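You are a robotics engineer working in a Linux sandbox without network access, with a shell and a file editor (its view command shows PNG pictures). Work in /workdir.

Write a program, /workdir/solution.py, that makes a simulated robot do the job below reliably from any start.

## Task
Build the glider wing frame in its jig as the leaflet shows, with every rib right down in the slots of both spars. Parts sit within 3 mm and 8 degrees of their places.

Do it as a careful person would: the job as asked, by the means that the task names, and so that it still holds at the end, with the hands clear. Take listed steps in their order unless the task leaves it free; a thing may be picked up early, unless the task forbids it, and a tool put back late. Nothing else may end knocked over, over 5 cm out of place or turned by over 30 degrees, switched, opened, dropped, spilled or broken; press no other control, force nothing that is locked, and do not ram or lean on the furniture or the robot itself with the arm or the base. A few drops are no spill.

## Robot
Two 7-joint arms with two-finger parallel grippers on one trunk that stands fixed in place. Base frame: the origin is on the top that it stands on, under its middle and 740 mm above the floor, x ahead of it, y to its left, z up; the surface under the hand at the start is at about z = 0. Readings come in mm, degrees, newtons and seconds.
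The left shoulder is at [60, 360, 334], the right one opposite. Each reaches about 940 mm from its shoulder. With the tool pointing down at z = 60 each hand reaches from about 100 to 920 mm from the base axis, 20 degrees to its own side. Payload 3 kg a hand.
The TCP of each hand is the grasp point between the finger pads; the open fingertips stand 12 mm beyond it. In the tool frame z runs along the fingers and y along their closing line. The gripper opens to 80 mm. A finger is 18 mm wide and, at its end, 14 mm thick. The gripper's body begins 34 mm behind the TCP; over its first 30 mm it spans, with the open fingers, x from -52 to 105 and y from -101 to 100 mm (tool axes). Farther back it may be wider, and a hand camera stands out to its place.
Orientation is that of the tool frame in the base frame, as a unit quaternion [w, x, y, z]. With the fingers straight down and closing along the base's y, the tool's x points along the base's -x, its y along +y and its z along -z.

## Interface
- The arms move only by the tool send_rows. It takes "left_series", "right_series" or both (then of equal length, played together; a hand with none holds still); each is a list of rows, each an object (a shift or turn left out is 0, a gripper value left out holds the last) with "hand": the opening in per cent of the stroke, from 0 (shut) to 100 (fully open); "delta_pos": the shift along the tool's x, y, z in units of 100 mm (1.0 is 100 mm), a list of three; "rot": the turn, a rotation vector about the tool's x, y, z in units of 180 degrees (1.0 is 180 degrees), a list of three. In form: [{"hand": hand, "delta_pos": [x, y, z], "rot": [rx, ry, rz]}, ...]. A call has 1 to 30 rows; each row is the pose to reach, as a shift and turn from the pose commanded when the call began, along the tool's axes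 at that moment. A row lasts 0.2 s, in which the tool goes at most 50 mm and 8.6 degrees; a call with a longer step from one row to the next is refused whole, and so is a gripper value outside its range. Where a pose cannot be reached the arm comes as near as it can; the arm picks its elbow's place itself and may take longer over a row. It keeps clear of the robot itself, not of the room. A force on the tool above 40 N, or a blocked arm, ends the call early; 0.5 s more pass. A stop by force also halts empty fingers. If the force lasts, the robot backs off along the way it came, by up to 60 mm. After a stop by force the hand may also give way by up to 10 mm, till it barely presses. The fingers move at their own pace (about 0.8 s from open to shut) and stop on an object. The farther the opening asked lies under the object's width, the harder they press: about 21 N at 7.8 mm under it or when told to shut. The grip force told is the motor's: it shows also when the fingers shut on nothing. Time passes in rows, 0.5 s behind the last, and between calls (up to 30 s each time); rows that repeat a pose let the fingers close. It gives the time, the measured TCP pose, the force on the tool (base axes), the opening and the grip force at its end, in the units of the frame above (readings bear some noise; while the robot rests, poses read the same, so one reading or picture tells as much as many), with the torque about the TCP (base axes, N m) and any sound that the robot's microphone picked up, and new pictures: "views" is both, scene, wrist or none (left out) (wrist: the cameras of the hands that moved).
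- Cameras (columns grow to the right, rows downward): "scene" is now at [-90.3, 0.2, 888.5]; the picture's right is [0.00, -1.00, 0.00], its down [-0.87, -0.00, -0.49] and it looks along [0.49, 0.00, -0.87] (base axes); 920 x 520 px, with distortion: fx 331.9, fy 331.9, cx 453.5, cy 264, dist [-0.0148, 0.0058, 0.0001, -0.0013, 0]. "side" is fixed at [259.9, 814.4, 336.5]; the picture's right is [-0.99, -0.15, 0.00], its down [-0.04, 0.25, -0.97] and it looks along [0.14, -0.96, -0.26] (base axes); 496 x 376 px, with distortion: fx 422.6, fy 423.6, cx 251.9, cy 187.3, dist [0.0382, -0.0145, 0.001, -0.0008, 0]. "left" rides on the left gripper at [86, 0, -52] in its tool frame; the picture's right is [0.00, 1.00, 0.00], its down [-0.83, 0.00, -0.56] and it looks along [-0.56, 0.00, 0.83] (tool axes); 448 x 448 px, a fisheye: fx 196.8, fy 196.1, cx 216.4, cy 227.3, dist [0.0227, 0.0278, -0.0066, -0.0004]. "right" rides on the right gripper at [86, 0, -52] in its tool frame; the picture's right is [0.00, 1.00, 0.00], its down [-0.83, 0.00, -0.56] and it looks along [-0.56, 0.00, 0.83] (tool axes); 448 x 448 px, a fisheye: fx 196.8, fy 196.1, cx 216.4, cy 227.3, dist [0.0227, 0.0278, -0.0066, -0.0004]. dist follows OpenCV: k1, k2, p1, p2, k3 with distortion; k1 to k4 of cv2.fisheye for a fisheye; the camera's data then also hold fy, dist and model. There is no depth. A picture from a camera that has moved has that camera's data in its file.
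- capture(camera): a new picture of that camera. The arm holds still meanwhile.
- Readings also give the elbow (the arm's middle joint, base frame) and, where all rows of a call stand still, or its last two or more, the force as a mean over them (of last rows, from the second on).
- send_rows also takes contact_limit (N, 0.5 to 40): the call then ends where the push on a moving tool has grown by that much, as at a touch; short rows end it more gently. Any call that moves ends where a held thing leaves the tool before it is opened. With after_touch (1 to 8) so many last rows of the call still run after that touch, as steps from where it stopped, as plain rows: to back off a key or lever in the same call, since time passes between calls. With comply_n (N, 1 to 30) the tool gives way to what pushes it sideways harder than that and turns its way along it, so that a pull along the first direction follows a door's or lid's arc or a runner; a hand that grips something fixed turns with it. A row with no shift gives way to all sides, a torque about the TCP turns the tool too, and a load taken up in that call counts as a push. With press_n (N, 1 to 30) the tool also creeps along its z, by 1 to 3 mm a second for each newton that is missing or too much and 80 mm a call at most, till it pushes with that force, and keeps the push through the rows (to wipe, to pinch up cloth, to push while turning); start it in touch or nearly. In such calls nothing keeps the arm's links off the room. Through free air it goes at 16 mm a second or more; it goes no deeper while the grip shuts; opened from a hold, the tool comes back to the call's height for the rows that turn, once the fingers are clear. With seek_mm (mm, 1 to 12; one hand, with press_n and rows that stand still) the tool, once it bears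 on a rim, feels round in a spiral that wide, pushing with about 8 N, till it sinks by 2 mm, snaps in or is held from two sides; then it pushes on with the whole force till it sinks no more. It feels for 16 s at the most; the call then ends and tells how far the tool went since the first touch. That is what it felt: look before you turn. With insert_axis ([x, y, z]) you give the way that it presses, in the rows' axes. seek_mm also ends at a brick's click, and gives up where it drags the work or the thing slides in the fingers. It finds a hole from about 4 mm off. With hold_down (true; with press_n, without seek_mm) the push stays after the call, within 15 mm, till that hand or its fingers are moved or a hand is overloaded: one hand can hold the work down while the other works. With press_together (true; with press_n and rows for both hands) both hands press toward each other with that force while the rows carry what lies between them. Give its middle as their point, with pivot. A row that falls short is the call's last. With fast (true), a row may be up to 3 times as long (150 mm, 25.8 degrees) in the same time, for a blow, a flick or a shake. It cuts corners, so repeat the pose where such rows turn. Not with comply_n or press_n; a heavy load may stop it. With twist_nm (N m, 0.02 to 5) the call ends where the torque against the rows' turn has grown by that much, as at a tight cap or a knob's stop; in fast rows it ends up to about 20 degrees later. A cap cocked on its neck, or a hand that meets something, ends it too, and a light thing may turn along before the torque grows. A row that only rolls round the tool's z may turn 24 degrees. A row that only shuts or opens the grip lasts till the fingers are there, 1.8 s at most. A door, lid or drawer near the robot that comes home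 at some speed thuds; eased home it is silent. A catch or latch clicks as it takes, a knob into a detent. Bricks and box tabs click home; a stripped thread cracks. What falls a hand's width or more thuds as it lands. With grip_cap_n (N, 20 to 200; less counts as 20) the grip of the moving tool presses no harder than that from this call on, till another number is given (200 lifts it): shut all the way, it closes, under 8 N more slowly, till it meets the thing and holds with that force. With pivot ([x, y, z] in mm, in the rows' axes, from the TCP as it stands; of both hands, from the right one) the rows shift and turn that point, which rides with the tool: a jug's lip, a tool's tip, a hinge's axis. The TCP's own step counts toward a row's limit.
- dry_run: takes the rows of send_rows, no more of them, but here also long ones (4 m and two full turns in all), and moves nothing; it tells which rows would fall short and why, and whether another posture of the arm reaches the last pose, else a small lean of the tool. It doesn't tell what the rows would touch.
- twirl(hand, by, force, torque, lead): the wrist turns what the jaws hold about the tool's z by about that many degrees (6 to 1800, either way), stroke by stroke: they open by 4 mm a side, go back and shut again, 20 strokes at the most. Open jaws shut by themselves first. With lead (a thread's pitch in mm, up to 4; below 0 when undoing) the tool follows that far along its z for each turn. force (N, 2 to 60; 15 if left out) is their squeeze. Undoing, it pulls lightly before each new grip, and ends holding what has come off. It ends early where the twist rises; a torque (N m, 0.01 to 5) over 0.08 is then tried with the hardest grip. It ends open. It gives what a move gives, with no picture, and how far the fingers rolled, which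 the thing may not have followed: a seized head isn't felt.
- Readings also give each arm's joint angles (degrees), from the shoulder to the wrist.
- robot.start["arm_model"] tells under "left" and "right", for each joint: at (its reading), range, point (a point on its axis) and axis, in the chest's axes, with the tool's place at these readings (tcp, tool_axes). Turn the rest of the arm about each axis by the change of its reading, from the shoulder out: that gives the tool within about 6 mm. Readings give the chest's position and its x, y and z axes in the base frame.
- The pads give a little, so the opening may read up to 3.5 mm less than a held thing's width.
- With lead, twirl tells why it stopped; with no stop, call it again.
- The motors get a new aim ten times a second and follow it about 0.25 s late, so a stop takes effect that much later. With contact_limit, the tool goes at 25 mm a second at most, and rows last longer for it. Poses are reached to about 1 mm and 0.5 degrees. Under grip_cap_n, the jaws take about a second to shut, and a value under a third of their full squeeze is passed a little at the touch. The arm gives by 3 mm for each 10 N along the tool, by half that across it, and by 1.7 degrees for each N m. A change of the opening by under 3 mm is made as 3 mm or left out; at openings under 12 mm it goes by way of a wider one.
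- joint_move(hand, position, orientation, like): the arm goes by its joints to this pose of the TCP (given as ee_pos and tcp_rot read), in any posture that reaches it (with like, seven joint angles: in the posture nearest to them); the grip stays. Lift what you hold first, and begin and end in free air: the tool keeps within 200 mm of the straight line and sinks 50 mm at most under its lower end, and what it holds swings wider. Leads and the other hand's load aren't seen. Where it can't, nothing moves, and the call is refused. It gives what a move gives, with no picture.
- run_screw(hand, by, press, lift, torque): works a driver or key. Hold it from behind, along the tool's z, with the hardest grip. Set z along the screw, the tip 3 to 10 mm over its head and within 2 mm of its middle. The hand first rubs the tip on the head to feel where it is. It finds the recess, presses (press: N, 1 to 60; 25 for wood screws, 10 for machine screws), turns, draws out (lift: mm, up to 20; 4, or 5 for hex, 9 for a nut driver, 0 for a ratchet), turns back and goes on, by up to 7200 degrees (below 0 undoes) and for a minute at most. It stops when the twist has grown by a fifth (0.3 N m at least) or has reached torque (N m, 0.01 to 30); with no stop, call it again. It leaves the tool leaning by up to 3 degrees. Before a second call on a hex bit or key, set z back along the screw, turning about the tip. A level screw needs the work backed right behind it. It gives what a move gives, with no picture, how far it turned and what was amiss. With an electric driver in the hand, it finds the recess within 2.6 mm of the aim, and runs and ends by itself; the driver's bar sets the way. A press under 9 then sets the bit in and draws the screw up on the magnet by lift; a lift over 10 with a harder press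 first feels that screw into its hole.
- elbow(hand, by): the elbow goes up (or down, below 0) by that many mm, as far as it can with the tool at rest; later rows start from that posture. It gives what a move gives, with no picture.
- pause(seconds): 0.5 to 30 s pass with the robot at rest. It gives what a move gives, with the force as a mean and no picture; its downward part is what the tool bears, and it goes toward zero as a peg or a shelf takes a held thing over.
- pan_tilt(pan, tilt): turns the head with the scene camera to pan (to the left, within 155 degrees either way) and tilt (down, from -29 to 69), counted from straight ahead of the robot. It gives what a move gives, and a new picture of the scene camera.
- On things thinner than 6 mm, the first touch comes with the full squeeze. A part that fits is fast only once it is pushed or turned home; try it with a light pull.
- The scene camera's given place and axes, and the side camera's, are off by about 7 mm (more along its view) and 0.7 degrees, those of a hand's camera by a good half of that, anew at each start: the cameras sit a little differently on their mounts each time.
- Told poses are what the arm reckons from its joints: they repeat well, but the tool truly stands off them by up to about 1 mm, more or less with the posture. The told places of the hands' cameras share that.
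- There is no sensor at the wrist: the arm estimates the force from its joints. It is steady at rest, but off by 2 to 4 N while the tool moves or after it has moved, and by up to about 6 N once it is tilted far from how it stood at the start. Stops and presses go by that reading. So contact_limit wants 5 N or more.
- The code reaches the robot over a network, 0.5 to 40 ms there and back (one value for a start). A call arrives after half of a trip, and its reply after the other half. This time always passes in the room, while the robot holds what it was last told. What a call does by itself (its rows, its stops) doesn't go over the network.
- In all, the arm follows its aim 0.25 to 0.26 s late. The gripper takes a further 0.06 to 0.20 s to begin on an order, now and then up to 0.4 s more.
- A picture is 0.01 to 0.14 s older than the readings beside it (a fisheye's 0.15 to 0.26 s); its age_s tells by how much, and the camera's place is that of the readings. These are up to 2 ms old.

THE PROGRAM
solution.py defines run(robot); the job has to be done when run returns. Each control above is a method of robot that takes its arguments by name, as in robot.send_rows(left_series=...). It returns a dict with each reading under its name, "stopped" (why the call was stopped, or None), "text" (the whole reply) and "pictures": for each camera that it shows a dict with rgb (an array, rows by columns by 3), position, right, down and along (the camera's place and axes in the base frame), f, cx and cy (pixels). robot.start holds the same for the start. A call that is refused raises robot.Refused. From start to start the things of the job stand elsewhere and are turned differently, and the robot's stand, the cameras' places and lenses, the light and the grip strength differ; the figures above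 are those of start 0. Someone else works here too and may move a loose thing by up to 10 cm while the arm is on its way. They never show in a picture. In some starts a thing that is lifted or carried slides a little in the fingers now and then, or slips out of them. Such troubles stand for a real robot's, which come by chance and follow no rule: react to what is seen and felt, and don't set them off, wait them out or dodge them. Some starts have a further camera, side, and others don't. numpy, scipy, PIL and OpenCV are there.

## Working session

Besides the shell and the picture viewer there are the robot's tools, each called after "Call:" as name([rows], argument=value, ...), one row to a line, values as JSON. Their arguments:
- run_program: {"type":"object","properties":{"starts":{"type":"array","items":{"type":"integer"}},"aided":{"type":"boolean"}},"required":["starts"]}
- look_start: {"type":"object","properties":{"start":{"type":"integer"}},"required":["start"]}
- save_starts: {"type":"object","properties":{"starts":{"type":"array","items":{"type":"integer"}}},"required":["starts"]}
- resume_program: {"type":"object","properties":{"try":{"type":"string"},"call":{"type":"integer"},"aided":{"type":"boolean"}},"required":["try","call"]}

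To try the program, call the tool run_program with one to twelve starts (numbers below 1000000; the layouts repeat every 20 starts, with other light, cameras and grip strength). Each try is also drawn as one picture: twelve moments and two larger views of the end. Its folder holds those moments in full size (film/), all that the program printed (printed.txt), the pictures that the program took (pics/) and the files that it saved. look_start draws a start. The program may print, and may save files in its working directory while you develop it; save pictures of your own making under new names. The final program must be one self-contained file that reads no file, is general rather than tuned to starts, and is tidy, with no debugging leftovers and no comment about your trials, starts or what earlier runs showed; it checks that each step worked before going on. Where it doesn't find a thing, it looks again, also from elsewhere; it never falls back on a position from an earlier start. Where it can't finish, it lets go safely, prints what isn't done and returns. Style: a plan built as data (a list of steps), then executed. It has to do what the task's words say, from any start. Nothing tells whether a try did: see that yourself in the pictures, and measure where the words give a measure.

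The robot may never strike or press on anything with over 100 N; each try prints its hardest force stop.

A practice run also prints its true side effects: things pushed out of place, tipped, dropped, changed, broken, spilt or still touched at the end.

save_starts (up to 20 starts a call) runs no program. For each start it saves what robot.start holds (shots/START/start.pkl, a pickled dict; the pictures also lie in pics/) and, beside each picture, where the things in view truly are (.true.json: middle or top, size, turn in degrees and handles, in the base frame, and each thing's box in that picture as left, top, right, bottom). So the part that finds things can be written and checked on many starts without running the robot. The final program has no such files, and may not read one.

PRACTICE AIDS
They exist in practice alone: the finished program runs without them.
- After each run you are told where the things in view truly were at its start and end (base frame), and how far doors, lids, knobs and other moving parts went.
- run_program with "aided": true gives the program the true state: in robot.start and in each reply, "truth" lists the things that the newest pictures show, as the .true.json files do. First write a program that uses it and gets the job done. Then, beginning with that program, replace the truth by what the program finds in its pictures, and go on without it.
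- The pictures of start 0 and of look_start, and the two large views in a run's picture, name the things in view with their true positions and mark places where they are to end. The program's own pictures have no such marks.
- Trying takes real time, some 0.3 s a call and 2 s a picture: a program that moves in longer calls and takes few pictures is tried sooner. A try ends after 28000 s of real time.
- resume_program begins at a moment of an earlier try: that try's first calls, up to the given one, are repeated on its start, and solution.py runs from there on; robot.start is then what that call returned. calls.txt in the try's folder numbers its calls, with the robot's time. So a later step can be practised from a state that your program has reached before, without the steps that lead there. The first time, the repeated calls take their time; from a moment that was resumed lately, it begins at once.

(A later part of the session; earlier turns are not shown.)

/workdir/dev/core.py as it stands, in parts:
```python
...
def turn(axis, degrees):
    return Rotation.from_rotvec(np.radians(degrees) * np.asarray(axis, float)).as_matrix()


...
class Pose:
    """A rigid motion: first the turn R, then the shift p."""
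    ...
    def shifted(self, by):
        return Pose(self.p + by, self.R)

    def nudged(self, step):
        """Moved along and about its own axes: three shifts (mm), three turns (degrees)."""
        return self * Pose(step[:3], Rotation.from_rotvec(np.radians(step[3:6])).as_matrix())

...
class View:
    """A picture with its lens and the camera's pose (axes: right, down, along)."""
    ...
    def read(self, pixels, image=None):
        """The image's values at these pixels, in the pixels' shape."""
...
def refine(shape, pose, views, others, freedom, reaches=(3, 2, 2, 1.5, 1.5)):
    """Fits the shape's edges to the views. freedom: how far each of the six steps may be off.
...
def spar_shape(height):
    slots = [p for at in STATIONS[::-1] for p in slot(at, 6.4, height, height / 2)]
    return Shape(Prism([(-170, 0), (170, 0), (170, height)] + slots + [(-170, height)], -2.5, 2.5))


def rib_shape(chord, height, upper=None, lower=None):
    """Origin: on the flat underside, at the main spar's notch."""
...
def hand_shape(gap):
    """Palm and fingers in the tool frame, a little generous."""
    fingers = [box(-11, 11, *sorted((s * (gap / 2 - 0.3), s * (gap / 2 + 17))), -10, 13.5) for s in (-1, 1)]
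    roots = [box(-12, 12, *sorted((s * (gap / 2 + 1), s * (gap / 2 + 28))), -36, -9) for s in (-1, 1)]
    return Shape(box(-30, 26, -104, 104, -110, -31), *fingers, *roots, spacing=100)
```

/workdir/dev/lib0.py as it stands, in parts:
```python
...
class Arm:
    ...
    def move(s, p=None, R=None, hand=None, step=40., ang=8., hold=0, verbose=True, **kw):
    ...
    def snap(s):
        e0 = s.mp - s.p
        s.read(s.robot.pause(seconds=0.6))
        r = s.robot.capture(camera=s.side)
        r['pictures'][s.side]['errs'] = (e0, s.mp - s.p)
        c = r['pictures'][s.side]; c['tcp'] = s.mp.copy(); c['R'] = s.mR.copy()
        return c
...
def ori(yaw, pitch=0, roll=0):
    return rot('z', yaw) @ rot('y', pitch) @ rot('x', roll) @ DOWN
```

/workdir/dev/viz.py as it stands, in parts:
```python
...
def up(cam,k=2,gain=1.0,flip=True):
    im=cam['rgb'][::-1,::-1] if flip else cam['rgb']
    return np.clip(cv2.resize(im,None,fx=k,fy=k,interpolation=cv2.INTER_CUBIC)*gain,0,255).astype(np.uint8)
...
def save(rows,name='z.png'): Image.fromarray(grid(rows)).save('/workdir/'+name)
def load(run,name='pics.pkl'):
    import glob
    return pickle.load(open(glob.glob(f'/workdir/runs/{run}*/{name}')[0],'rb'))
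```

```bash
cd /workdir; python3 - <<'E'
import pickle
for s in ('left','right'): print(s, list(pickle.load(open(f'dev/he0{s}.pkl','rb')).round(3)))
E
cat > dev/lib1.py <<'E'

np.set_printoptions(suppress=True, precision=2, linewidth=170)
HE = {s: pickle.load(open(f'/workdir/dev/he0{s}.pkl', 'rb')) for s in ('left', 'right')} if False else None
E
python3 - <<'E'
import pickle
he={s:[float(x) for x in pickle.load(open(f'/workdir/dev/he0{s}.pkl','rb')).round(3)] for s in('left','right')}
open('/workdir/dev/lib1.py','w').write(f'''
np.set_printoptions(suppress=True, precision=2, linewidth=170)
HE = {he}
OFF = dict(left=[.13,1.1,.72],right=[-1.95,.8,-.2])
MS,RS=spar_shape(20),spar_shape(14); RIB={{'o':rib_shape(200,31),'w':rib_shape(180,29),'b':rib_shape(160,27)}}
def V(A):
    c = A.snap(); v = View(c); v.pose = v.pose.nudged(np.array(HE[A.side])).shifted(-np.array(OFF[A.side]))
    v.hand = (hand_shape(A.gap), Pose(c['tcp'], c['R'])); return v, c
def fit(A, items, free):
    v, c = V(A); out = []
    for i in range(len(items)):
        po, sh = refine(*items[i], [v], items[:i] + items[i+1:], free[i]); out.append((po, sh)); items[i] = (items[i][0], po)
    return out, c
def rv(R): return np.degrees(Rotation.from_matrix(R).as_rotvec())
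''')
E
cat dev/lib0.py dev/core.py dev/lib1.py > solution.py; cat >> solution.py <<'E'

def run(robot):
    L = Arm(robot, 'left'); R0 = ori(0); pics = {}
    home = np.array([295, -25, 32.])
    def go(o, n=1, hold=0, **kw):
        p = home + o; d = L.R.T @ (p - L.p)
        rows = [dict(delta_pos=list(d * (i + 1) / n / 100)) for i in range(n)] + [dict(delta_pos=list(d / 100))] * hold
        r = robot.send_rows(left_series=rows, **kw); L.read(r); L.p = L.mp.copy() if r['stopped'] else p
        print('cmd', np.array(o), 'is', L.mp - home, 'F', L.force, 'T', r['left_wrist_torque'], r['stopped'] or '')
    def look(tag):
        items = [(MS, Pose((255, -55, 9), turn(Z, 90))), (RS, Pose((317, -55, 9), turn(Z, 90))), (RIB['o'], Pose(L.mp + [-40, 0, -23]))]
        out, pics[tag] = fit(L, items, [[2, 2, 0, 0, 0, 1]] * 2 + [[2, 2, 1, 0, 2, 1]])
        print(tag, 'main', out[0][0].p, round(out[0][0].yaw - 90, 2), 'rear', out[1][0].p, round(out[1][0].yaw - 90, 2), 'rib', out[2][0].p, rv(out[2][0].R), 'in hand', out[2][0].p - L.mp, np.array([o[1] for o in out]))
    L.move(home + [0, 0, 30], R0)
    look('a')
    go([3, 0, 23]); look('b')
    for h in (19, 16, 13.5, 11.5): go([3, 0, h])
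    look('c')
    for dy in (1.2, -1.2, 0.8, -0.6): go([3, dy, 11.5])
    go([0, 0, 12]); look('d')
    for h in (10, 8, 6, 4, 2, 0):
        go([0, 0, h])
    look('e')
    pickle.dump(pics, open('pics.pkl', 'wb'))
E
```

```text
left [np.float64(-0.103), np.float64(-2.614), np.float64(3.12), np.float64(0.113), np.float64(0.183), np.float64(-0.151)]
right [np.float64(0.122), np.float64(2.717), np.float64(-4.443), np.float64(-0.216), np.float64(0.252), np.float64(-0.032)]
```

Call:
resume_program(try="runs/007_start0", call=65)

```text
start 0: the program ran to its end; ended at 83 s after 27 calls; force stops 0; side effects: wg rib orange0 is still touched; picture: runs/015_start0/film.png
truly, at the start (base frame, mm): main spar middle [521.0, -55.0, 20.0], turned -90.0 degrees; rear spar middle [485.0, -55.0, 17.0], turned -90.0 degrees; wing rib middle [367.0, 290.0, 22.0], turned -90.0 degrees; wing rib middle [375.0, 245.0, 24.0], turned -90.0 degrees; wing rib middle [371.0, 200.0, 23.0], turned -90.0 degrees; wing rib middle [371.0, -310.0, 23.0], turned -90.0 degrees; wing rib middle [367.0, -355.0, 22.0], turned -90.0 degrees; wing rib middle [375.0, -400.0, 24.0], turned -90.0 degrees; carbon tube middle [449.0, -55.0, 14.0], turned -90.0 degrees; servo saddle middle [614.0, -390.0, 20.0], turned -166.0 degrees; leaflet middle [649.0, -71.0, 133.0], turned -90.0 degrees; balsa carton middle [500.0, 420.0, 30.0], turned 0.0 degrees; film carton middle [500.0, -530.0, 30.0], turned 180.0 degrees
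truly, at the end (base frame, mm): main spar middle [254.0, -56.0, 19.0], turned -90.0 degrees; rear spar middle [317.0, -56.0, 16.0], turned -90.0 degrees; wing rib middle [367.0, 290.0, 22.0], turned -90.0 degrees; wing rib middle [296.0, -26.0, 32.0], turned -90.0 degrees; wing rib middle [371.0, 200.0, 23.0], turned -90.0 degrees; wing rib middle [371.0, -310.0, 23.0], turned -90.0 degrees; wing rib middle [367.0, -355.0, 22.0], turned -90.0 degrees; wing rib middle [375.0, -400.0, 24.0], turned -90.0 degrees; carbon tube middle [449.0, -55.0, 14.0], turned -90.0 degrees; servo saddle middle [614.0, -390.0, 20.0], turned -166.0 degrees; film carton middle [500.0, -530.0, 30.0], turned 180.0 degrees; leaflet middle [649.0, -71.0, 133.0], turned -90.0 degrees
left t 65.5 cmd [295. -25.  62.] err [ 0.   0.2 -0.4] [-0.   -0.11 -0.11] F [-0.1 -0.2 -0.6] gap 5.6 
a main [255.17 -54.33   9.  ] 0.03 rear [316.89 -55.34   9.  ] 0.01 rib [254.76 -24.74  39.49] [ 0.   -0.66 -0.1 ] in hand [-40.34  -0.04 -22.01] [0.86 0.82 0.96]
cmd [ 3  0 23] is [ 3.1  0.2 22.4] F [-0.7 -0.6  1. ] T [-0.02, -0.05, 0.16] 
b main [255.26 -54.27   9.  ] 0.02 rear [317.05 -54.98   9.  ] -0.03 rib [258.75 -24.34  31.79] [-0.   -0.1  -0.04] in hand [-39.15   0.26 -22.31] [0.83 0.83 1.  ]
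cmd [ 3  0 19] is [ 3.   0.3 18.8] F [-0.2 -0.1  1.3] T [-0.07, 0.0, 0.2] 
cmd [ 3  0 16] is [ 3.2 -0.1 18.1] F [0.1 0.7 7.4] T [-0.04, 0.26, 0.09] 
cmd [ 3.   0.  13.5] is [ 3.5 -0.5 16.7] F [-0.6  2.2  9.5] T [-0.03, 0.39, 0.08] 
cmd [ 3.   0.  11.5] is [ 3.8 -0.5 14.6] F [-0.6  2.5  9.8] T [-0.07, 0.3, 0.07] 
c main [255.32 -55.35   9.  ] 0.01 rear [317.2  -55.09   9.  ] -0.01 rib [258.41 -25.35  23.24] [0.   1.42 0.04] in hand [-40.39   0.25 -23.36] [0.86 0.84 0.52]
cmd [ 3.   1.2 11.5] is [ 3.7  0.2 14.6] F [ 1.5 -1.2  7.8] T [-0.16, 0.2, 0.24] 
cmd [ 3.  -1.2 11.5] is [ 3.8 -0.9 14.6] F [1.7 4.3 9.3] T [-0.07, 0.27, 0.0] 
cmd [ 3.   0.8 11.5] is [ 3.8 -0.4 14.7] F [1.6 0.8 8.2] T [-0.12, 0.26, 0.14] 
cmd [ 3.  -0.6 11.5] is [ 3.8 -0.7 14.6] F [1.3 2.5 8.4] T [-0.07, 0.21, 0.07] 
cmd [ 0  0 12] is [ 2.5 -0.6 14. ] F [4.  2.6 7.2] T [0.01, 0.12, 0.07] 
d main [254.49 -55.09   9.  ] 0.03 rear [316.78 -55.06   9.  ] 0.03 rib [257.78 -25.6   24.52] [-0.    2.3  -0.12] in hand [-39.72  -0.   -21.48] [0.5  0.8  0.87]
cmd [ 0  0 10] is [ 1.4 -0.4 12.9] F [2.9 2.7 8. ] T [-0.07, 0.04, 0.11] 
cmd [0 0 8] is [ 1.4 -0.4 10.9] F [1.1 3.1 9.2] T [-0.08, 0.1, 0.11] 
cmd [0 0 6] is [ 1.3 -0.5  9. ] F [1.1 3.1 9.6] T [-0.08, 0.1, 0.16] 
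cmd [0 0 4] is [ 1.5 -0.4  8.2] F [ 1.3  4.5 14.4] T [-0.04, 0.27, 0.08] 
cmd [0 0 2] is [ 1.5 -0.5  7.9] F [ 0.8  5.1 16.9] T [-0.05, 0.37, 0.07] 
cmd [0 0 0] is [ 1.4 -0.4  7.7] F [-0.5  4.7 22.3] T [-0.02, 0.37, 0.1] 
e main [254.28 -55.08   9.  ] -0.04 rear [316.91 -55.77   9.  ] 0.03 rib [255.41 -25.17  16.45] [-0.    0.27  0.04] in hand [-40.89   0.03 -23.15] [0.5  0.78 0.52]
```

```bash
cd /workdir; cat $(ls -d runs/* | tail -1)/printed.txt
```

```text
left t 65.5 cmd [295. -25.  62.] err [ 0.   0.2 -0.4] [-0.   -0.11 -0.11] F [-0.1 -0.2 -0.6] gap 5.6 
a main [255.17 -54.33   9.  ] 0.03 rear [316.89 -55.34   9.  ] 0.01 rib [254.76 -24.74  39.49] [ 0.   -0.66 -0.1 ] in hand [-40.34  -0.04 -22.01] [0.86 0.82 0.96]
cmd [ 3  0 23] is [ 3.1  0.2 22.4] F [-0.7 -0.6  1. ] T [-0.02, -0.05, 0.16] 
b main [255.26 -54.27   9.  ] 0.02 rear [317.05 -54.98   9.  ] -0.03 rib [258.75 -24.34  31.79] [-0.   -0.1  -0.04] in hand [-39.15   0.26 -22.31] [0.83 0.83 1.  ]
cmd [ 3  0 19] is [ 3.   0.3 18.8] F [-0.2 -0.1  1.3] T [-0.07, 0.0, 0.2] 
cmd [ 3  0 16] is [ 3.2 -0.1 18.1] F [0.1 0.7 7.4] T [-0.04, 0.26, 0.09] 
cmd [ 3.   0.  13.5] is [ 3.5 -0.5 16.7] F [-0.6  2.2  9.5] T [-0.03, 0.39, 0.08] 
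cmd [ 3.   0.  11.5] is [ 3.8 -0.5 14.6] F [-0.6  2.5  9.8] T [-0.07, 0.3, 0.07] 
c main [255.32 -55.35   9.  ] 0.01 rear [317.2  -55.09   9.  ] -0.01 rib [258.41 -25.35  23.24] [0.   1.42 0.04] in hand [-40.39   0.25 -23.36] [0.86 0.84 0.52]
cmd [ 3.   1.2 11.5] is [ 3.7  0.2 14.6] F [ 1.5 -1.2  7.8] T [-0.16, 0.2, 0.24] 
cmd [ 3.  -1.2 11.5] is [ 3.8 -0.9 14.6] F [1.7 4.3 9.3] T [-0.07, 0.27, 0.0] 
cmd [ 3.   0.8 11.5] is [ 3.8 -0.4 14.7] F [1.6 0.8 8.2] T [-0.12, 0.26, 0.14] 
cmd [ 3.  -0.6 11.5] is [ 3.8 -0.7 14.6] F [1.3 2.5 8.4] T [-0.07, 0.21, 0.07] 
cmd [ 0  0 12] is [ 2.5 -0.6 14. ] F [4.  2.6 7.2] T [0.01, 0.12, 0.07] 
d main [254.49 -55.09   9.  ] 0.03 rear [316.78 -55.06   9.  ] 0.03 rib [257.78 -25.6   24.52] [-0.    2.3  -0.12] in hand [-39.72  -0.   -21.48] [0.5  0.8  0.87]
cmd [ 0  0 10] is [ 1.4 -0.4 12.9] F [2.9 2.7 8. ] T [-0.07, 0.04, 0.11] 
cmd [0 0 8] is [ 1.4 -0.4 10.9] F [1.1 3.1 9.2] T [-0.08, 0.1, 0.11] 
cmd [0 0 6] is [ 1.3 -0.5  9. ] F [1.1 3.1 9.6] T [-0.08, 0.1, 0.16] 
cmd [0 0 4] is [ 1.5 -0.4  8.2] F [ 1.3  4.5 14.4] T [-0.04, 0.27, 0.08] 
cmd [0 0 2] is [ 1.5 -0.5  7.9] F [ 0.8  5.1 16.9] T [-0.05, 0.37, 0.07] 
cmd [0 0 0] is [ 1.4 -0.4  7.7] F [-0.5  4.7 22.3] T [-0.02, 0.37, 0.1] 
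e main [254.28 -55.08   9.  ] -0.04 rear [316.91 -55.77   9.  ] 0.03 rib [255.41 -25.17  16.45] [-0.    0.27  0.04] in hand [-40.89   0.03 -23.15] [0.5  0.78 0.52]
```

```bash
cd /workdir; sed -n '/^def run/,$p' runs/007_start0/solution.py; cat runs/007_start0/printed.txt | tail -42 | cut -c1-170
```

```text
def run(robot):
    L, Rr = Arm(robot, 'left'), Arm(robot, 'right')
    pics = {}
    T = robot.start['truth']
    if isinstance(T, dict): T = T['things']
    Y = [t for t in T if t['name'] == 'main spar'][0]['centre'][1]
    def mv(A, *a, **k): return A.move(*a, verbose=False, **k)
    def fine(A, p, R=None, hand=None):
        p = np.array(p, float)
        mv(A, p, R, hand=hand, hold=2)
        for _ in range(2):
            e = p - A.mp
            if np.abs(e).max() < 0.25: break
            mv(A, A.p + e, hold=1)
        print('   fine', (A.mp - p).round(2), (A.p - p).round(2))
    def show(A, name, tag, near):
        r = robot.capture(camera='scene'); T = r['truth']
        if isinstance(T, dict): T = T['things']
        t = min([t for t in T if t['name'] == name], key=lambda t: np.linalg.norm(np.array(t['centre']) - near))
        print(tag, name, t['centre'], t['yaw'], t['tilt'], t['foot_top_z'], 'tcp', A.mp, 'gap', A.gap, A.last[A.side + '_gripper_force'])
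    def down(A, z):
        f0 = A.force.copy()
        A.move(A.p - [0, 0, A.mp[2] - z], step=3, contact_limit=8)
    mv(Rr, [400, Y - 330, 300]); mv(L, [420, Y + 250, 260]); mv(L, [400, Y, 150], ori(-90), hand=20)
    for name, x, h, tilt, X in (('rear spar', 485, 14, 8, 316.5), ('main spar', 521, 20, 22, 254.5)):
        R = rot('y', -tilt) @ ori(-90); ax = -R[:, 2]
        g = np.array([x, Y, 10]) + ax * h + [0, 0, 2.5 * np.sin(np.radians(tilt))]
        mv(L, g + ax * 60, R); fine(L, g + ax * 20); L.move(L.p - ax * 20, step=10, hold=2)
        pics[name + 'a'] = L.snap()
        L.move(hand=0, hold=3); pics[name + 'b'] = L.snap(); show(L, name, 'gripped', g)
        L.move(L.p + ax * 15, step=5); L.move(L.p + ax * 30, step=15); show(L, name, 'lifted', g)
        mv(L, [X, Y, 70], ori(-90), step=30); fine(L, [X, Y, 10 + h + 13]); pics[name + 'c'] = L.snap(); show(L, name, 'above', g)
        down(L, 10 + h - 1.5); show(L, name, 'down', g)
        L.move(hand=14, hold=2); mv(L, L.p + [0, 0, 60], hand=20); show(L, name, 'free', g)
    mv(L, [330, Y + 200, 130], ori(0))
    for A, y, Yt in ((L, 300, 30), (Rr, -345, -30), (L, 255, 90), (Rr, -255, -90), (L, 345, 150), (Rr, -300, -150)):
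        g = np.array([375, Y + y, 31.])
        mv(A, g + [0, 0, 70], hand=20); fine(A, g + [0, 0, 22]); A.move(A.p - [0, 0, 22], step=11, hold=1)
        A.move(hand=0, hold=3); A.move(A.p + [0, 0, 50], step=15); show(A, 'wing rib', 'lifted', A.mp)
        mv(A, [294.5, Y + Yt, 81], step=30); fine(A, [294.5, Y + Yt, 57]); pics[f'rib{Yt}'] = A.snap(); show(A, 'wing rib', 'above', A.mp)
        down(A, 31.5); show(A, 'wing rib', 'down', A.mp)
        A.move(hand=14, hold=2); mv(A, A.p + [0, 0, 60], hand=20); show(A, 'wing rib', 'free', A.mp - [0, 0, 60])
        mv(A, [375, Y + np.sign(y) * 300, 120])
    pickle.dump(pics, open('pics.pkl', 'wb'))
left t 100.2 cmd [376.3 198.5  30.7] err [-1.2  1.5 -0.4] [0. 0. 0.] F [-1.7  0.8  3. ] gap 5.6 
left t 101.5 cmd [376.3 198.5  80.7] err [-1.6  1.3  0. ] [0. 0. 0.] F [-0.7  0.6 -0.7] gap 5.6 
lifted wing rib [371.0, 200.0, 73.0] -90.0 0 [58.0, 87.0] tcp [374.7 199.8  80.7] gap 5.6 21.0
   fine [ 0.7 -0.2  0.7] [ 1.5 -1.5  0.5]
above wing rib [291.0, 35.0, 50.0] -90.0 0 [35.0, 64.0] tcp [295.2  34.8  57.7] gap 5.6 21.1
left t 109.2 cmd [296.   33.5  31.3] err [-0.8  0.6 16. ] [-0.11 -0.23 -0.11] F [2.6 0.5 0.5] gap 5.6 stopped in row 6 (left hand): the force on the tool changed by as mu
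down wing rib [291.0, 34.0, 40.0] -90.0 2 [22.0, 57.0] tcp [295.2  34.1  47.3] gap 5.6 20.8
left t 110.5 cmd [295.2  34.1  47.3] err [ 0.1  0.7 -0.2] [0. 0. 0.] F [1.  0.6 0.6] gap 13.4 
free wing rib [290.0, 35.0, 35.0] -90.0 2 [17.0, 53.0] tcp [294.9  34.9 106.9] gap 19.6 0.1
   fine [ 0.5 -0.2 -1.1] [ 0.3  0.6 -1. ]
right t 118.8 cmd [ 375.3 -309.4   30. ] err [ 0.4 -0.7  0.3] [-0.   -0.11 -0.  ] F [ 0.2 -0.5  1.3] gap 19.6 
right t 120.3 cmd [ 375.3 -309.4   30. ] err [ 0.4 -0.7  0.3] [-0.   -0.11 -0.  ] F [ 0.1 -0.4  1.5] gap 5.6 
right t 121.6 cmd [ 375.3 -309.4   80. ] err [-0.5 -0.6  0.2] [-0.11 -0.11 -0.  ] F [ 0.  -0.2  0. ] gap 5.6 
lifted wing rib [370.0, -310.0, 73.0] -90.0 0 [58.0, 87.0] tcp [ 374.8 -310.    80.2] gap 5.6 20.8
   fine [0.3 0.  0.1] [-0.1  0.1  0.2]
above wing rib [290.0, -145.0, 50.0] -90.0 0 [35.0, 64.0] tcp [ 294.8 -145.    57.1] gap 5.6 20.9
right t 129.8 cmd [ 294.4 -144.9   31.6] err [ 0.7  0.  13.1] [-0.    0.11  0.  ] F [ 0.2 -1.1 -0.4] gap 5.6 stopped in row 6 (right hand): the force on the tool changed 
down wing rib [290.0, -145.0, 38.0] -90.0 2 [20.0, 55.0] tcp [ 295.1 -144.9   44.7] gap 5.6 21.4
right t 131.3 cmd [ 295.1 -144.9   44.7] err [-0.1  0.   0. ] [0. 0. 0.] F [-0.2 -1.1  0.3] gap 13.4 
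free wing rib [290.0, -145.0, 36.0] -90.0 2 [18.0, 54.0] tcp [ 294.9 -145.1  105.3] gap 19.6 0.0
   fine [-0.5 -0.1  0.5] [ 0.3 -0.6  0.8]
left t 140.1 cmd [375.3 289.4  31.8] err [-0.7  0.3 -0.2] [ 0.    0.11 -0.  ] F [-1.1  1.2  0. ] gap 19.6 
left t 141.6 cmd [375.3 289.4  31.8] err [-0.8  0.3 -0.2] [ 0.    0.11 -0.  ] F [-1.2  1.1  0.1] gap 5.6 
left t 142.9 cmd [375.3 289.4  81.8] err [-0.2  0.5 -0.7] [ 0.    0.11 -0.  ] F [-2.5  1.7 -0.5] gap 5.6 
lifted wing rib [368.0, 290.0, 71.0] -90.0 0 [58.0, 85.0] tcp [375.1 289.9  81.1] gap 5.6 21.5
   fine [-0.1  0.2  0.6] [ 0.1 -0.6  0.8]
above wing rib [287.0, 95.0, 47.0] -90.0 0 [34.0, 61.0] tcp [294.4  95.2  57.5] gap 5.6 20.7
left t 150.7 cmd [294.6  94.4  31.8] err [ 0.2  0.3 16.5] [-0.    0.    0.11] F [ 1.3  0.8 -1.5] gap 5.6 stopped in row 5 (left hand): the force on the tool changed by as
down wing rib [287.0, 94.0, 38.0] -90.0 2 [22.0, 54.0] tcp [294.8  94.7  48.3] gap 5.6 21.3
left t 152.1 cmd [294.8  94.7  48.3] err [-0.4 -0.2 -0.3] [0. 0. 0.] F [-1.2  0.9 -0.9] gap 13.4 
free wing rib [288.0, 94.0, 38.0] -90.0 3 [20.0, 55.0] tcp [293.2  95.2 107.8] gap 19.6 0.1
   fine [ 0.2  0.5 -0.4] [ 0.9  1.  -1.4]
right t 159.6 cmd [ 375.9 -354.    29.6] err [-0.5 -0.5  1.4] [-0.34 -0.34  0.11] F [-0.4  0.   1.4] gap 19.6 
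right t 161.3 cmd [ 375.9 -354.    29.6] err [-0.5 -0.5  1.3] [-0.34 -0.34  0.11] F [-0.4  0.1  1.4] gap 5.6 
right t 162.7 cmd [ 375.9 -354.    79.6] err [-0.7 -0.7  1.6] [-0.34 -0.34  0.11] F [ 0.  -0.2  0. ] gap 5.6 
lifted wing rib [367.0, -355.0, 72.0] -90.0 0 [58.0, 85.0] tcp [ 375.2 -354.7   81.2] gap 5.6 21.2
   fine [-0.6  0.2  0.8] [0.2 0.4 0.3]
above wing rib [286.0, -205.0, 49.0] -90.0 0 [35.0, 62.0] tcp [ 293.9 -204.8   57.8] gap 5.6 20.7
right t 170.9 cmd [ 294.7 -204.6   31. ] err [-0.4 -0.4 16. ] [-0.34 -0.11  0.11] F [ 0.  -1.1  0.1] gap 5.6 stopped in row 6 (right hand): the force on the tool changed 
down wing rib [286.0, -205.0, 38.0] -90.0 2 [22.0, 55.0] tcp [ 294.3 -205.    47. ] gap 5.6 20.5
right t 172.2 cmd [ 294.3 -205.    47. ] err [0. 0. 0.] [0. 0. 0.] F [-0.9 -1.   0.6] gap 13.4 
free wing rib [286.0, -205.0, 37.0] -90.0 3 [20.0, 54.0] tcp [ 294.  -205.1  107.6] gap 19.6 0.1
```

```bash
cd /workdir/dev; python3 - <<'E'
from vz import *
p=load('015')
save([[up(p[k],2,1.1)[150:750] for k in 'bc'],[up(p[k],2,1.1)[150:750] for k in 'de']])
E
```

```text
(no output)
```

View /workdir/z.png

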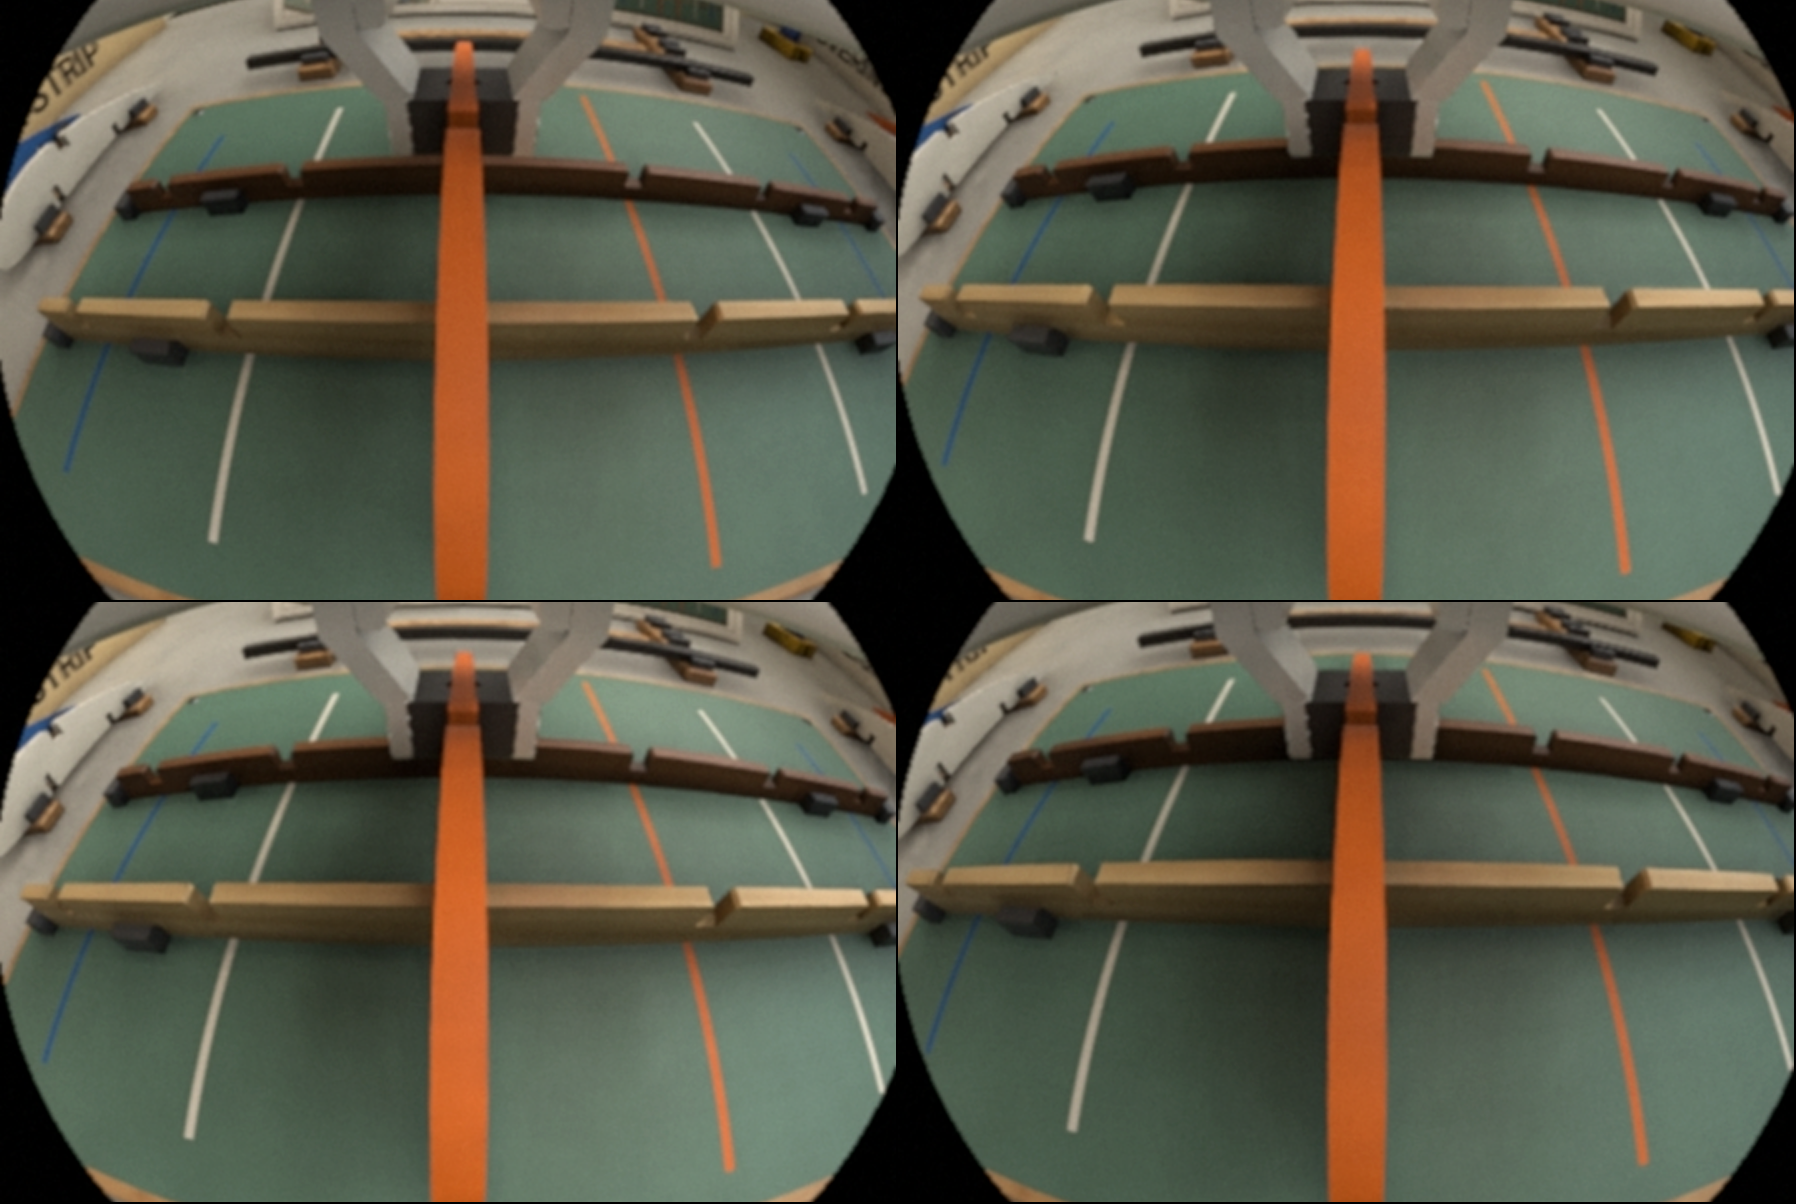

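```bash
cd /workdir; cat >> dev/lib1.py <<'E'
class Ex:
    def __init__(s, robot, side, home): s.robot, s.A, s.home = robot, Arm(robot, side), np.array(home, float)
    def mv(s, *a, **k): return s.A.move(*a, verbose=False, **k)
    def go(s, o, n=1, hold=0, quiet=False, **kw):
        A = s.A; p = s.home + o; d = A.R.T @ (p - A.p)
        rows = [dict(delta_pos=list(d * (i + 1) / n / 100)) for i in range(n)] + [dict(delta_pos=list(d / 100))] * hold
        r = s.robot.send_rows(**{A.side + '_series': rows}, **kw); A.read(r); A.p = A.mp.copy() if r['stopped'] else p
        if not quiet: print('cmd', np.array(o, float), 'is', A.mp - s.home, 'F', A.force, 'T', r[A.side + '_wrist_torque'], (r['stopped'] or '')[:20])
    def pick(s, x, y, z=31):
        g = np.array([x, y, z], float); A = s.A
        s.mv(g + [0, 0, 70], ori(0), hand=20); s.mv(g + [0, 0, 22]); s.mv(g, step=11, hold=1)
        s.mv(hand=0, hold=3); s.grip = A.mp - [335, y, 8]; s.mv(g + [0, 0, 50], step=15); print('grip', s.grip)
    def truth(s, tag, near):
        T = s.robot.capture(camera='scene').get('truth')
        if T is None: return
        t = min([t for t in T if t['name'] == 'wing rib'], key=lambda t: np.linalg.norm(np.array(t['centre']) - near))
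        print(tag, t['centre'], t['yaw'], t['tilt'], t['foot_top_z'], [(t['centre'], t['tilt']) for t in T if 'spar' in t['name']])
E
cat dev/lib0.py dev/core.py dev/lib1.py > solution.py; cat >> solution.py <<'E'

def run(robot):
    E = Ex(robot, 'left', (255, -24.5, 32)); L = E.A
    E.pick(335, 245)
    E.mv(E.home + [0, 0, 50], step=30)
    for dy in (0, .5, 1.0, .5, 0, -.5, -1.0):
        E.go([4, dy, 24], 3, quiet=True)
        for h in (19, 17, 15): E.go([4, dy, h])
        E.go([4, dy, 22]); E.truth('up', L.mp)
E
```

```text
(no output)
```

Call:
resume_program(try="runs/007_start0", call=52, aided=true)

```text
start 0: the program ran to its end; ended at 87 s after 48 calls; force stops 0; side effects: wg rib orange0 is still touched; picture: runs/016_start0/film.png
truly, at the start (base frame, mm): main spar middle [521.0, -55.0, 20.0], turned -90.0 degrees; rear spar middle [485.0, -55.0, 17.0], turned -90.0 degrees; wing rib middle [367.0, 290.0, 22.0], turned -90.0 degrees; wing rib middle [375.0, 245.0, 24.0], turned -90.0 degrees; wing rib middle [371.0, 200.0, 23.0], turned -90.0 degrees; wing rib middle [371.0, -310.0, 23.0], turned -90.0 degrees; wing rib middle [367.0, -355.0, 22.0], turned -90.0 degrees; wing rib middle [375.0, -400.0, 24.0], turned -90.0 degrees; carbon tube middle [449.0, -55.0, 14.0], turned -90.0 degrees; servo saddle middle [614.0, -390.0, 20.0], turned -166.0 degrees; leaflet middle [649.0, -71.0, 133.0], turned -90.0 degrees; balsa carton middle [500.0, 420.0, 30.0], turned 0.0 degrees; film carton middle [500.0, -530.0, 30.0], turned 180.0 degrees
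truly, at the end (base frame, mm): main spar middle [255.0, -55.0, 23.0], turned -90.0 degrees; rear spar middle [317.0, -55.0, 16.0], turned -90.0 degrees; wing rib middle [367.0, 290.0, 22.0], turned -90.0 degrees; wing rib middle [300.0, -26.0, 46.0], turned -90.0 degrees; wing rib middle [371.0, 200.0, 23.0], turned -90.0 degrees; wing rib middle [371.0, -310.0, 23.0], turned -90.0 degrees; wing rib middle [367.0, -355.0, 22.0], turned -90.0 degrees; wing rib middle [375.0, -400.0, 24.0], turned -90.0 degrees; carbon tube middle [449.0, -55.0, 14.0], turned -90.0 degrees; servo saddle middle [614.0, -390.0, 20.0], turned -166.0 degrees; film carton middle [500.0, -530.0, 30.0], turned 180.0 degrees; leaflet middle [649.0, -71.0, 133.0], turned -90.0 degrees
.6] T [-0.26, 0.02, 0.12] 
cmd [ 4.   0.5 17. ] is [ 4.4  0.2 17.4] F [-0.4 -0.8  3.9] T [-0.16, 0.04, 0.16] 
cmd [ 4.   0.5 15. ] is [ 4.2 -0.1 16.8] F [-1.   0.8  9.5] T [-0.15, 0.1, 0.16] 
cmd [ 4.   0.5 22. ] is [ 4.   0.5 21.1] F [ 0.5 -0.7 -0.8] T [-0.15, 0.04, 0.05] 
up [300.0, -24.0, 46.0] -90.0 0 [30.0, 61.0] [([255.0, -54.0, 24.0], 2), ([317.0, -55.0, 16.0], 0)]
cmd [ 4.  1. 19.] is [ 4.1  0.4 18.5] F [ 0.5 -1.9  0.9] T [-0.14, 0.03, 0.2] 
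cmd [ 4.  1. 17.] is [ 4.2  0.6 16.8] F [ 0.8 -3.8  1.4] T [-0.13, 0.03, 0.2] 
cmd [ 4.  1. 15.] is [ 4.3  0.6 16.7] F [ 0.  -2.6  6.8] T [-0.13, 0.07, 0.2] 
cmd [ 4.  1. 22.] is [ 4.2  1.  20.9] F [ 0.1 -2.7 -0.5] T [-0.12, 0.0, 0.12] 
up [300.0, -24.0, 45.0] -90.0 0 [30.0, 61.0] [([255.0, -54.0, 24.0], 2), ([317.0, -55.0, 16.0], 0)]
cmd [ 4.   0.5 19. ] is [ 4.   0.3 18.4] F [-0.6 -1.4  0.8] T [-0.19, -0.03, 0.22] 
cmd [ 4.   0.5 17. ] is [ 4.1  0.1 16.8] F [ 0.  -0.7  2. ] T [-0.18, -0.03, 0.17] 
cmd [ 4.   0.5 15. ] is [ 4.1 -0.2 16.7] F [-1.2  0.7  7.9] T [-0.15, -0.01, 0.13] 
cmd [ 4.   0.5 22. ] is [ 3.7  0.3 21.6] F [-0.1 -0.3  0.4] T [-0.14, -0.01, 0.1] 
up [299.0, -24.0, 46.0] -90.0 0 [30.0, 62.0] [([254.0, -54.0, 25.0], 2), ([317.0, -55.0, 16.0], 0)]
cmd [ 4.  0. 19.] is [ 4.   0.4 18.1] F [ 0.1 -0.9  1.7] T [-0.12, 0.08, 0.15] 
cmd [ 4.  0. 17.] is [ 4.   0.  16.8] F [-0.4 -0.2  2.7] T [-0.09, 0.05, 0.18] 
cmd [ 4.  0. 15.] is [ 4.  -0.2 16.8] F [-0.8  1.3  8.2] T [-0.07, 0.08, 0.18] 
cmd [ 4.  0. 22.] is [ 4.   0.2 21.5] F [ 0.  -0.1  0.3] T [-0.05, 0.05, 0.08] 
up [299.0, -25.0, 46.0] -90.0 0 [30.0, 61.0] [([255.0, -55.0, 24.0], 0), ([317.0, -55.0, 16.0], 0)]
cmd [ 4.  -0.5 19. ] is [ 4.   0.1 18.4] F [-0.7  0.6  1. ] T [-0.15, -0.07, 0.16] 
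cmd [ 4.  -0.5 17. ] is [ 4.  -0.1 16.9] F [-0.6 -0.1  0.8] T [-0.09, -0.07, 0.21] 
cmd [ 4.  -0.5 15. ] is [ 4.1 -0.5 16.8] F [-1.   1.8  7.2] T [-0.09, 0.0, 0.19] 
cmd [ 4.  -0.5 22. ] is [ 3.9 -0.5 21.5] F [-0.8  0.1 -0.3] T [-0.09, -0.1, 0.05] 
up [300.0, -25.0, 46.0] -90.0 0 [30.0, 62.0] [([255.0, -55.0, 23.0], 1), ([317.0, -55.0, 16.0], 0)]
cmd [ 4. -1. 19.] is [ 4.2 -1.  18.8] F [-0.6  0.6  1.7] T [-0.11, -0.05, 0.18] 
cmd [ 4. -1. 17.] is [ 3.9 -1.  16.5] F [0.2 0.9 2.2] T [-0.09, -0.07, 0.17] 
cmd [ 4. -1. 15.] is [ 3.9 -1.1 16.3] F [-0.8  1.8  7.6] T [-0.06, -0.06, 0.15] 
cmd [ 4. -1. 22.] is [ 4.  -0.6 21.4] F [-0.7  0.5  0.3] T [-0.15, -0.12, 0.06] 
up [300.0, -26.0, 46.0] -90.0 0 [30.0, 61.0] [([255.0, -55.0, 23.0], 1), ([317.0, -55.0, 16.0], 0)]
```

```bash
cd /workdir; cat $(ls -d runs/* | tail -1)/printed.txt
```

```text
grip [-0.8  0.1 23.3]
cmd [ 4.  0. 19.] is [ 3.9  0.1 19. ] F [ 0.3 -0.9  2.2] T [-0.1, -0.02, 0.2] 
cmd [ 4.  0. 17.] is [ 4.  -0.2 18.9] F [-0.5  1.4  7.9] T [-0.07, 0.03, 0.17] 
cmd [ 4.  0. 15.] is [ 4.4 -0.5 17.6] F [-1.   1.8 10. ] T [-0.08, 0.07, 0.15] 
cmd [ 4.  0. 22.] is [ 4.   0.2 21.2] F [-0.3 -0.8  0.4] T [-0.14, 0.03, 0.11] 
up [300.0, -25.0, 46.0] -90.0 0 [30.0, 61.0] [([255.0, -55.0, 23.0], 0), ([317.0, -55.0, 16.0], 0)]
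cmd [ 4.   0.5 19. ] is [ 3.9  0.3 18.9] F [ 0.2 -1.9  1.6] T [-0.26, 0.02, 0.12] 
cmd [ 4.   0.5 17. ] is [ 4.4  0.2 17.4] F [-0.4 -0.8  3.9] T [-0.16, 0.04, 0.16] 
cmd [ 4.   0.5 15. ] is [ 4.2 -0.1 16.8] F [-1.   0.8  9.5] T [-0.15, 0.1, 0.16] 
cmd [ 4.   0.5 22. ] is [ 4.   0.5 21.1] F [ 0.5 -0.7 -0.8] T [-0.15, 0.04, 0.05] 
up [300.0, -24.0, 46.0] -90.0 0 [30.0, 61.0] [([255.0, -54.0, 24.0], 2), ([317.0, -55.0, 16.0], 0)]
cmd [ 4.  1. 19.] is [ 4.1  0.4 18.5] F [ 0.5 -1.9  0.9] T [-0.14, 0.03, 0.2] 
cmd [ 4.  1. 17.] is [ 4.2  0.6 16.8] F [ 0.8 -3.8  1.4] T [-0.13, 0.03, 0.2] 
cmd [ 4.  1. 15.] is [ 4.3  0.6 16.7] F [ 0.  -2.6  6.8] T [-0.13, 0.07, 0.2] 
cmd [ 4.  1. 22.] is [ 4.2  1.  20.9] F [ 0.1 -2.7 -0.5] T [-0.12, 0.0, 0.12] 
up [300.0, -24.0, 45.0] -90.0 0 [30.0, 61.0] [([255.0, -54.0, 24.0], 2), ([317.0, -55.0, 16.0], 0)]
cmd [ 4.   0.5 19. ] is [ 4.   0.3 18.4] F [-0.6 -1.4  0.8] T [-0.19, -0.03, 0.22] 
cmd [ 4.   0.5 17. ] is [ 4.1  0.1 16.8] F [ 0.  -0.7  2. ] T [-0.18, -0.03, 0.17] 
cmd [ 4.   0.5 15. ] is [ 4.1 -0.2 16.7] F [-1.2  0.7  7.9] T [-0.15, -0.01, 0.13] 
cmd [ 4.   0.5 22. ] is [ 3.7  0.3 21.6] F [-0.1 -0.3  0.4] T [-0.14, -0.01, 0.1] 
up [299.0, -24.0, 46.0] -90.0 0 [30.0, 62.0] [([254.0, -54.0, 25.0], 2), ([317.0, -55.0, 16.0], 0)]
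cmd [ 4.  0. 19.] is [ 4.   0.4 18.1] F [ 0.1 -0.9  1.7] T [-0.12, 0.08, 0.15] 
cmd [ 4.  0. 17.] is [ 4.   0.  16.8] F [-0.4 -0.2  2.7] T [-0.09, 0.05, 0.18] 
cmd [ 4.  0. 15.] is [ 4.  -0.2 16.8] F [-0.8  1.3  8.2] T [-0.07, 0.08, 0.18] 
cmd [ 4.  0. 22.] is [ 4.   0.2 21.5] F [ 0.  -0.1  0.3] T [-0.05, 0.05, 0.08] 
up [299.0, -25.0, 46.0] -90.0 0 [30.0, 61.0] [([255.0, -55.0, 24.0], 0), ([317.0, -55.0, 16.0], 0)]
cmd [ 4.  -0.5 19. ] is [ 4.   0.1 18.4] F [-0.7  0.6  1. ] T [-0.15, -0.07, 0.16] 
cmd [ 4.  -0.5 17. ] is [ 4.  -0.1 16.9] F [-0.6 -0.1  0.8] T [-0.09, -0.07, 0.21] 
cmd [ 4.  -0.5 15. ] is [ 4.1 -0.5 16.8] F [-1.   1.8  7.2] T [-0.09, 0.0, 0.19] 
cmd [ 4.  -0.5 22. ] is [ 3.9 -0.5 21.5] F [-0.8  0.1 -0.3] T [-0.09, -0.1, 0.05] 
up [300.0, -25.0, 46.0] -90.0 0 [30.0, 62.0] [([255.0, -55.0, 23.0], 1), ([317.0, -55.0, 16.0], 0)]
cmd [ 4. -1. 19.] is [ 4.2 -1.  18.8] F [-0.6  0.6  1.7] T [-0.11, -0.05, 0.18] 
cmd [ 4. -1. 17.] is [ 3.9 -1.  16.5] F [0.2 0.9 2.2] T [-0.09, -0.07, 0.17] 
cmd [ 4. -1. 15.] is [ 3.9 -1.1 16.3] F [-0.8  1.8  7.6] T [-0.06, -0.06, 0.15] 
cmd [ 4. -1. 22.] is [ 4.  -0.6 21.4] F [-0.7  0.5  0.3] T [-0.15, -0.12, 0.06] 
up [300.0, -26.0, 46.0] -90.0 0 [30.0, 61.0] [([255.0, -55.0, 23.0], 1), ([317.0, -55.0, 16.0], 0)]
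```

```bash
cd /workdir
cat dev/lib0.py dev/core.py dev/lib1.py > solution.py; cat >> solution.py <<'E'

def run(robot):
    E = Ex(robot, 'left', (255, -24.5, 32)); L = E.A
    E.pick(345, 245)
    E.home[0] = 255 + E.grip[0]
    E.mv(E.home + [0, 0, 50], step=30)
    E.go([0, 0, 24], 3, quiet=True)
    for h in np.arange(21, -8, -1.5):
        E.go([0, 0, h])
        if L.force[2] > 32: break
    E.truth('down', L.mp)
    E.mv(L.mp + [0, 0, .5]); E.mv(hand=14, hold=2); E.mv(L.p + [0, 0, 50]); E.truth('free', L.mp)
E
```

```text
(no output)
```

Call:
resume_program(try="runs/007_start0", call=52, aided=true)

```text
start 0: the program ran to its end; ended at 74 s after 28 calls; force stops 0; side effects: none; picture: runs/017_start0/film.png
truly, at the start (base frame, mm): main spar middle [521.0, -55.0, 20.0], turned -90.0 degrees; rear spar middle [485.0, -55.0, 17.0], turned -90.0 degrees; wing rib middle [367.0, 290.0, 22.0], turned -90.0 degrees; wing rib middle [375.0, 245.0, 24.0], turned -90.0 degrees; wing rib middle [371.0, 200.0, 23.0], turned -90.0 degrees; wing rib middle [371.0, -310.0, 23.0], turned -90.0 degrees; wing rib middle [367.0, -355.0, 22.0], turned -90.0 degrees; wing rib middle [375.0, -400.0, 24.0], turned -90.0 degrees; carbon tube middle [449.0, -55.0, 14.0], turned -90.0 degrees; servo saddle middle [614.0, -390.0, 20.0], turned -166.0 degrees; leaflet middle [649.0, -71.0, 133.0], turned -90.0 degrees; balsa carton middle [500.0, 420.0, 30.0], turned 0.0 degrees; film carton middle [500.0, -530.0, 30.0], turned 180.0 degrees
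truly, at the end (base frame, mm): main spar middle [256.0, -55.0, 19.0], turned -90.0 degrees; rear spar middle [317.0, -55.0, 16.0], turned -90.0 degrees; wing rib middle [367.0, 290.0, 22.0], turned -90.0 degrees; wing rib middle [296.0, -25.0, 32.0], turned -90.0 degrees; wing rib middle [371.0, 200.0, 23.0], turned -90.0 degrees; wing rib middle [371.0, -310.0, 23.0], turned -90.0 degrees; wing rib middle [367.0, -355.0, 22.0], turned -90.0 degrees; wing rib middle [375.0, -400.0, 24.0], turned -90.0 degrees; carbon tube middle [449.0, -55.0, 14.0], turned -90.0 degrees; servo saddle middle [614.0, -390.0, 20.0], turned -166.0 degrees; film carton middle [500.0, -530.0, 30.0], turned 180.0 degrees; leaflet middle [649.0, -71.0, 133.0], turned -90.0 degrees
grip [ 9.9  0.4 22.8]
cmd [ 0.  0. 21.] is [-0.2  0.2 20.6] F [-0.4  0.   0.9] T [-0.12, -0.09, 0.22] 
cmd [ 0.   0.  19.5] is [-0.2  0.1 19.2] F [-0.4  0.   0.9] T [-0.12, -0.12, 0.24] 
cmd [ 0.  0. 18.] is [ 0.1  0.1 17.6] F [-0.4 -0.1  1. ] T [-0.15, -0.07, 0.22] 
cmd [ 0.   0.  16.5] is [ 0.2  0.  17.1] F [-0.3  0.3  3.1] T [-0.14, -0.06, 0.25] 
cmd [ 0.  0. 15.] is [ 0.   0.2 15.8] F [-0.8  0.8  4.3] T [-0.16, -0.11, 0.27] 
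cmd [ 0.   0.  13.5] is [ 0.1  0.3 14.8] F [-1.1  0.8  6.1] T [-0.21, -0.11, 0.25] 
cmd [ 0.  0. 12.] is [ 0.4  0.3 12.7] F [-1.4  0.6  5.3] T [-0.18, -0.1, 0.23] 
cmd [ 0.   0.  10.5] is [ 0.4  0.2 12.5] F [-1.6  1.1  7.8] T [-0.17, -0.07, 0.23] 
cmd [0. 0. 9.] is [0.6 0.1 9.3] F [0.2 1.2 3.2] T [-0.3, -0.16, 0.15] 
cmd [0.  0.  7.5] is [0.5 0.1 9.3] F [1.9 2.4 6.3] T [-0.27, -0.18, 0.1] 
cmd [0. 0. 6.] is [0.5 0.1 9.2] F [1.5 3.4 9.2] T [-0.29, -0.17, 0.12] 
cmd [0.  0.  4.5] is [0.6 0.1 9.2] F [ 0.3  4.9 15.2] T [-0.25, -0.05, 0.13] 
cmd [0. 0. 3.] is [0.6 0.1 9.2] F [-0.5  5.7 18.3] T [-0.24, -0.02, 0.11] 
cmd [0.  0.  1.5] is [0.7 0.1 9.1] F [-1.5  7.4 24.1] T [-0.21, 0.06, 0.11] 
cmd [0. 0. 0.] is [0.7 0.1 9.1] F [-1.9  8.2 27. ] T [-0.21, 0.1, 0.09] 
cmd [ 0.   0.  -1.5] is [0.8 0.1 9.1] F [-2.8  9.8 32.8] T [-0.18, 0.17, 0.1] 
down [295.0, -25.0, 33.0] -90.0 2 [15.0, 51.0] [([255.0, -55.0, 19.0], 4), ([317.0, -55.0, 16.0], 0)]
free [296.0, -25.0, 32.0] -90.0 3 [11.0, 54.0] [([256.0, -55.0, 19.0], 6), ([317.0, -55.0, 16.0], 0)]
```

```bash
cd /workdir; cat dev/lib0.py dev/core.py dev/lib1.py > solution.py; cat >> solution.py <<'E'

def run(robot):
    E = Ex(robot, 'left', (255, -24.5, 32)); L = E.A
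    E.pick(323, 245)
    E.home[0] = 255 + E.grip[0]
    E.mv(E.home + [0, 0, 50], step=30)
    E.go([12, 0, 24], 3, quiet=True)
    for h in np.arange(21, -8, -1.5):
        E.go([12, 0, h])
        if L.force[2] > 30: break
    E.truth('down', L.mp)
    E.mv(L.mp + [0, 0, 10]); E.truth('up', L.mp); print(L.force)
    E.mv(L.mp + [0, 0, 10]); E.truth('up', L.mp); print(L.force)
    E.mv(L.mp + [0, 0, -18]); E.truth('up', L.mp); print(L.force)
    E.mv(hand=14, hold=2); E.mv(L.p + [0, 0, 50]); E.truth('free', L.mp)
E
```

```text
(no output)
```

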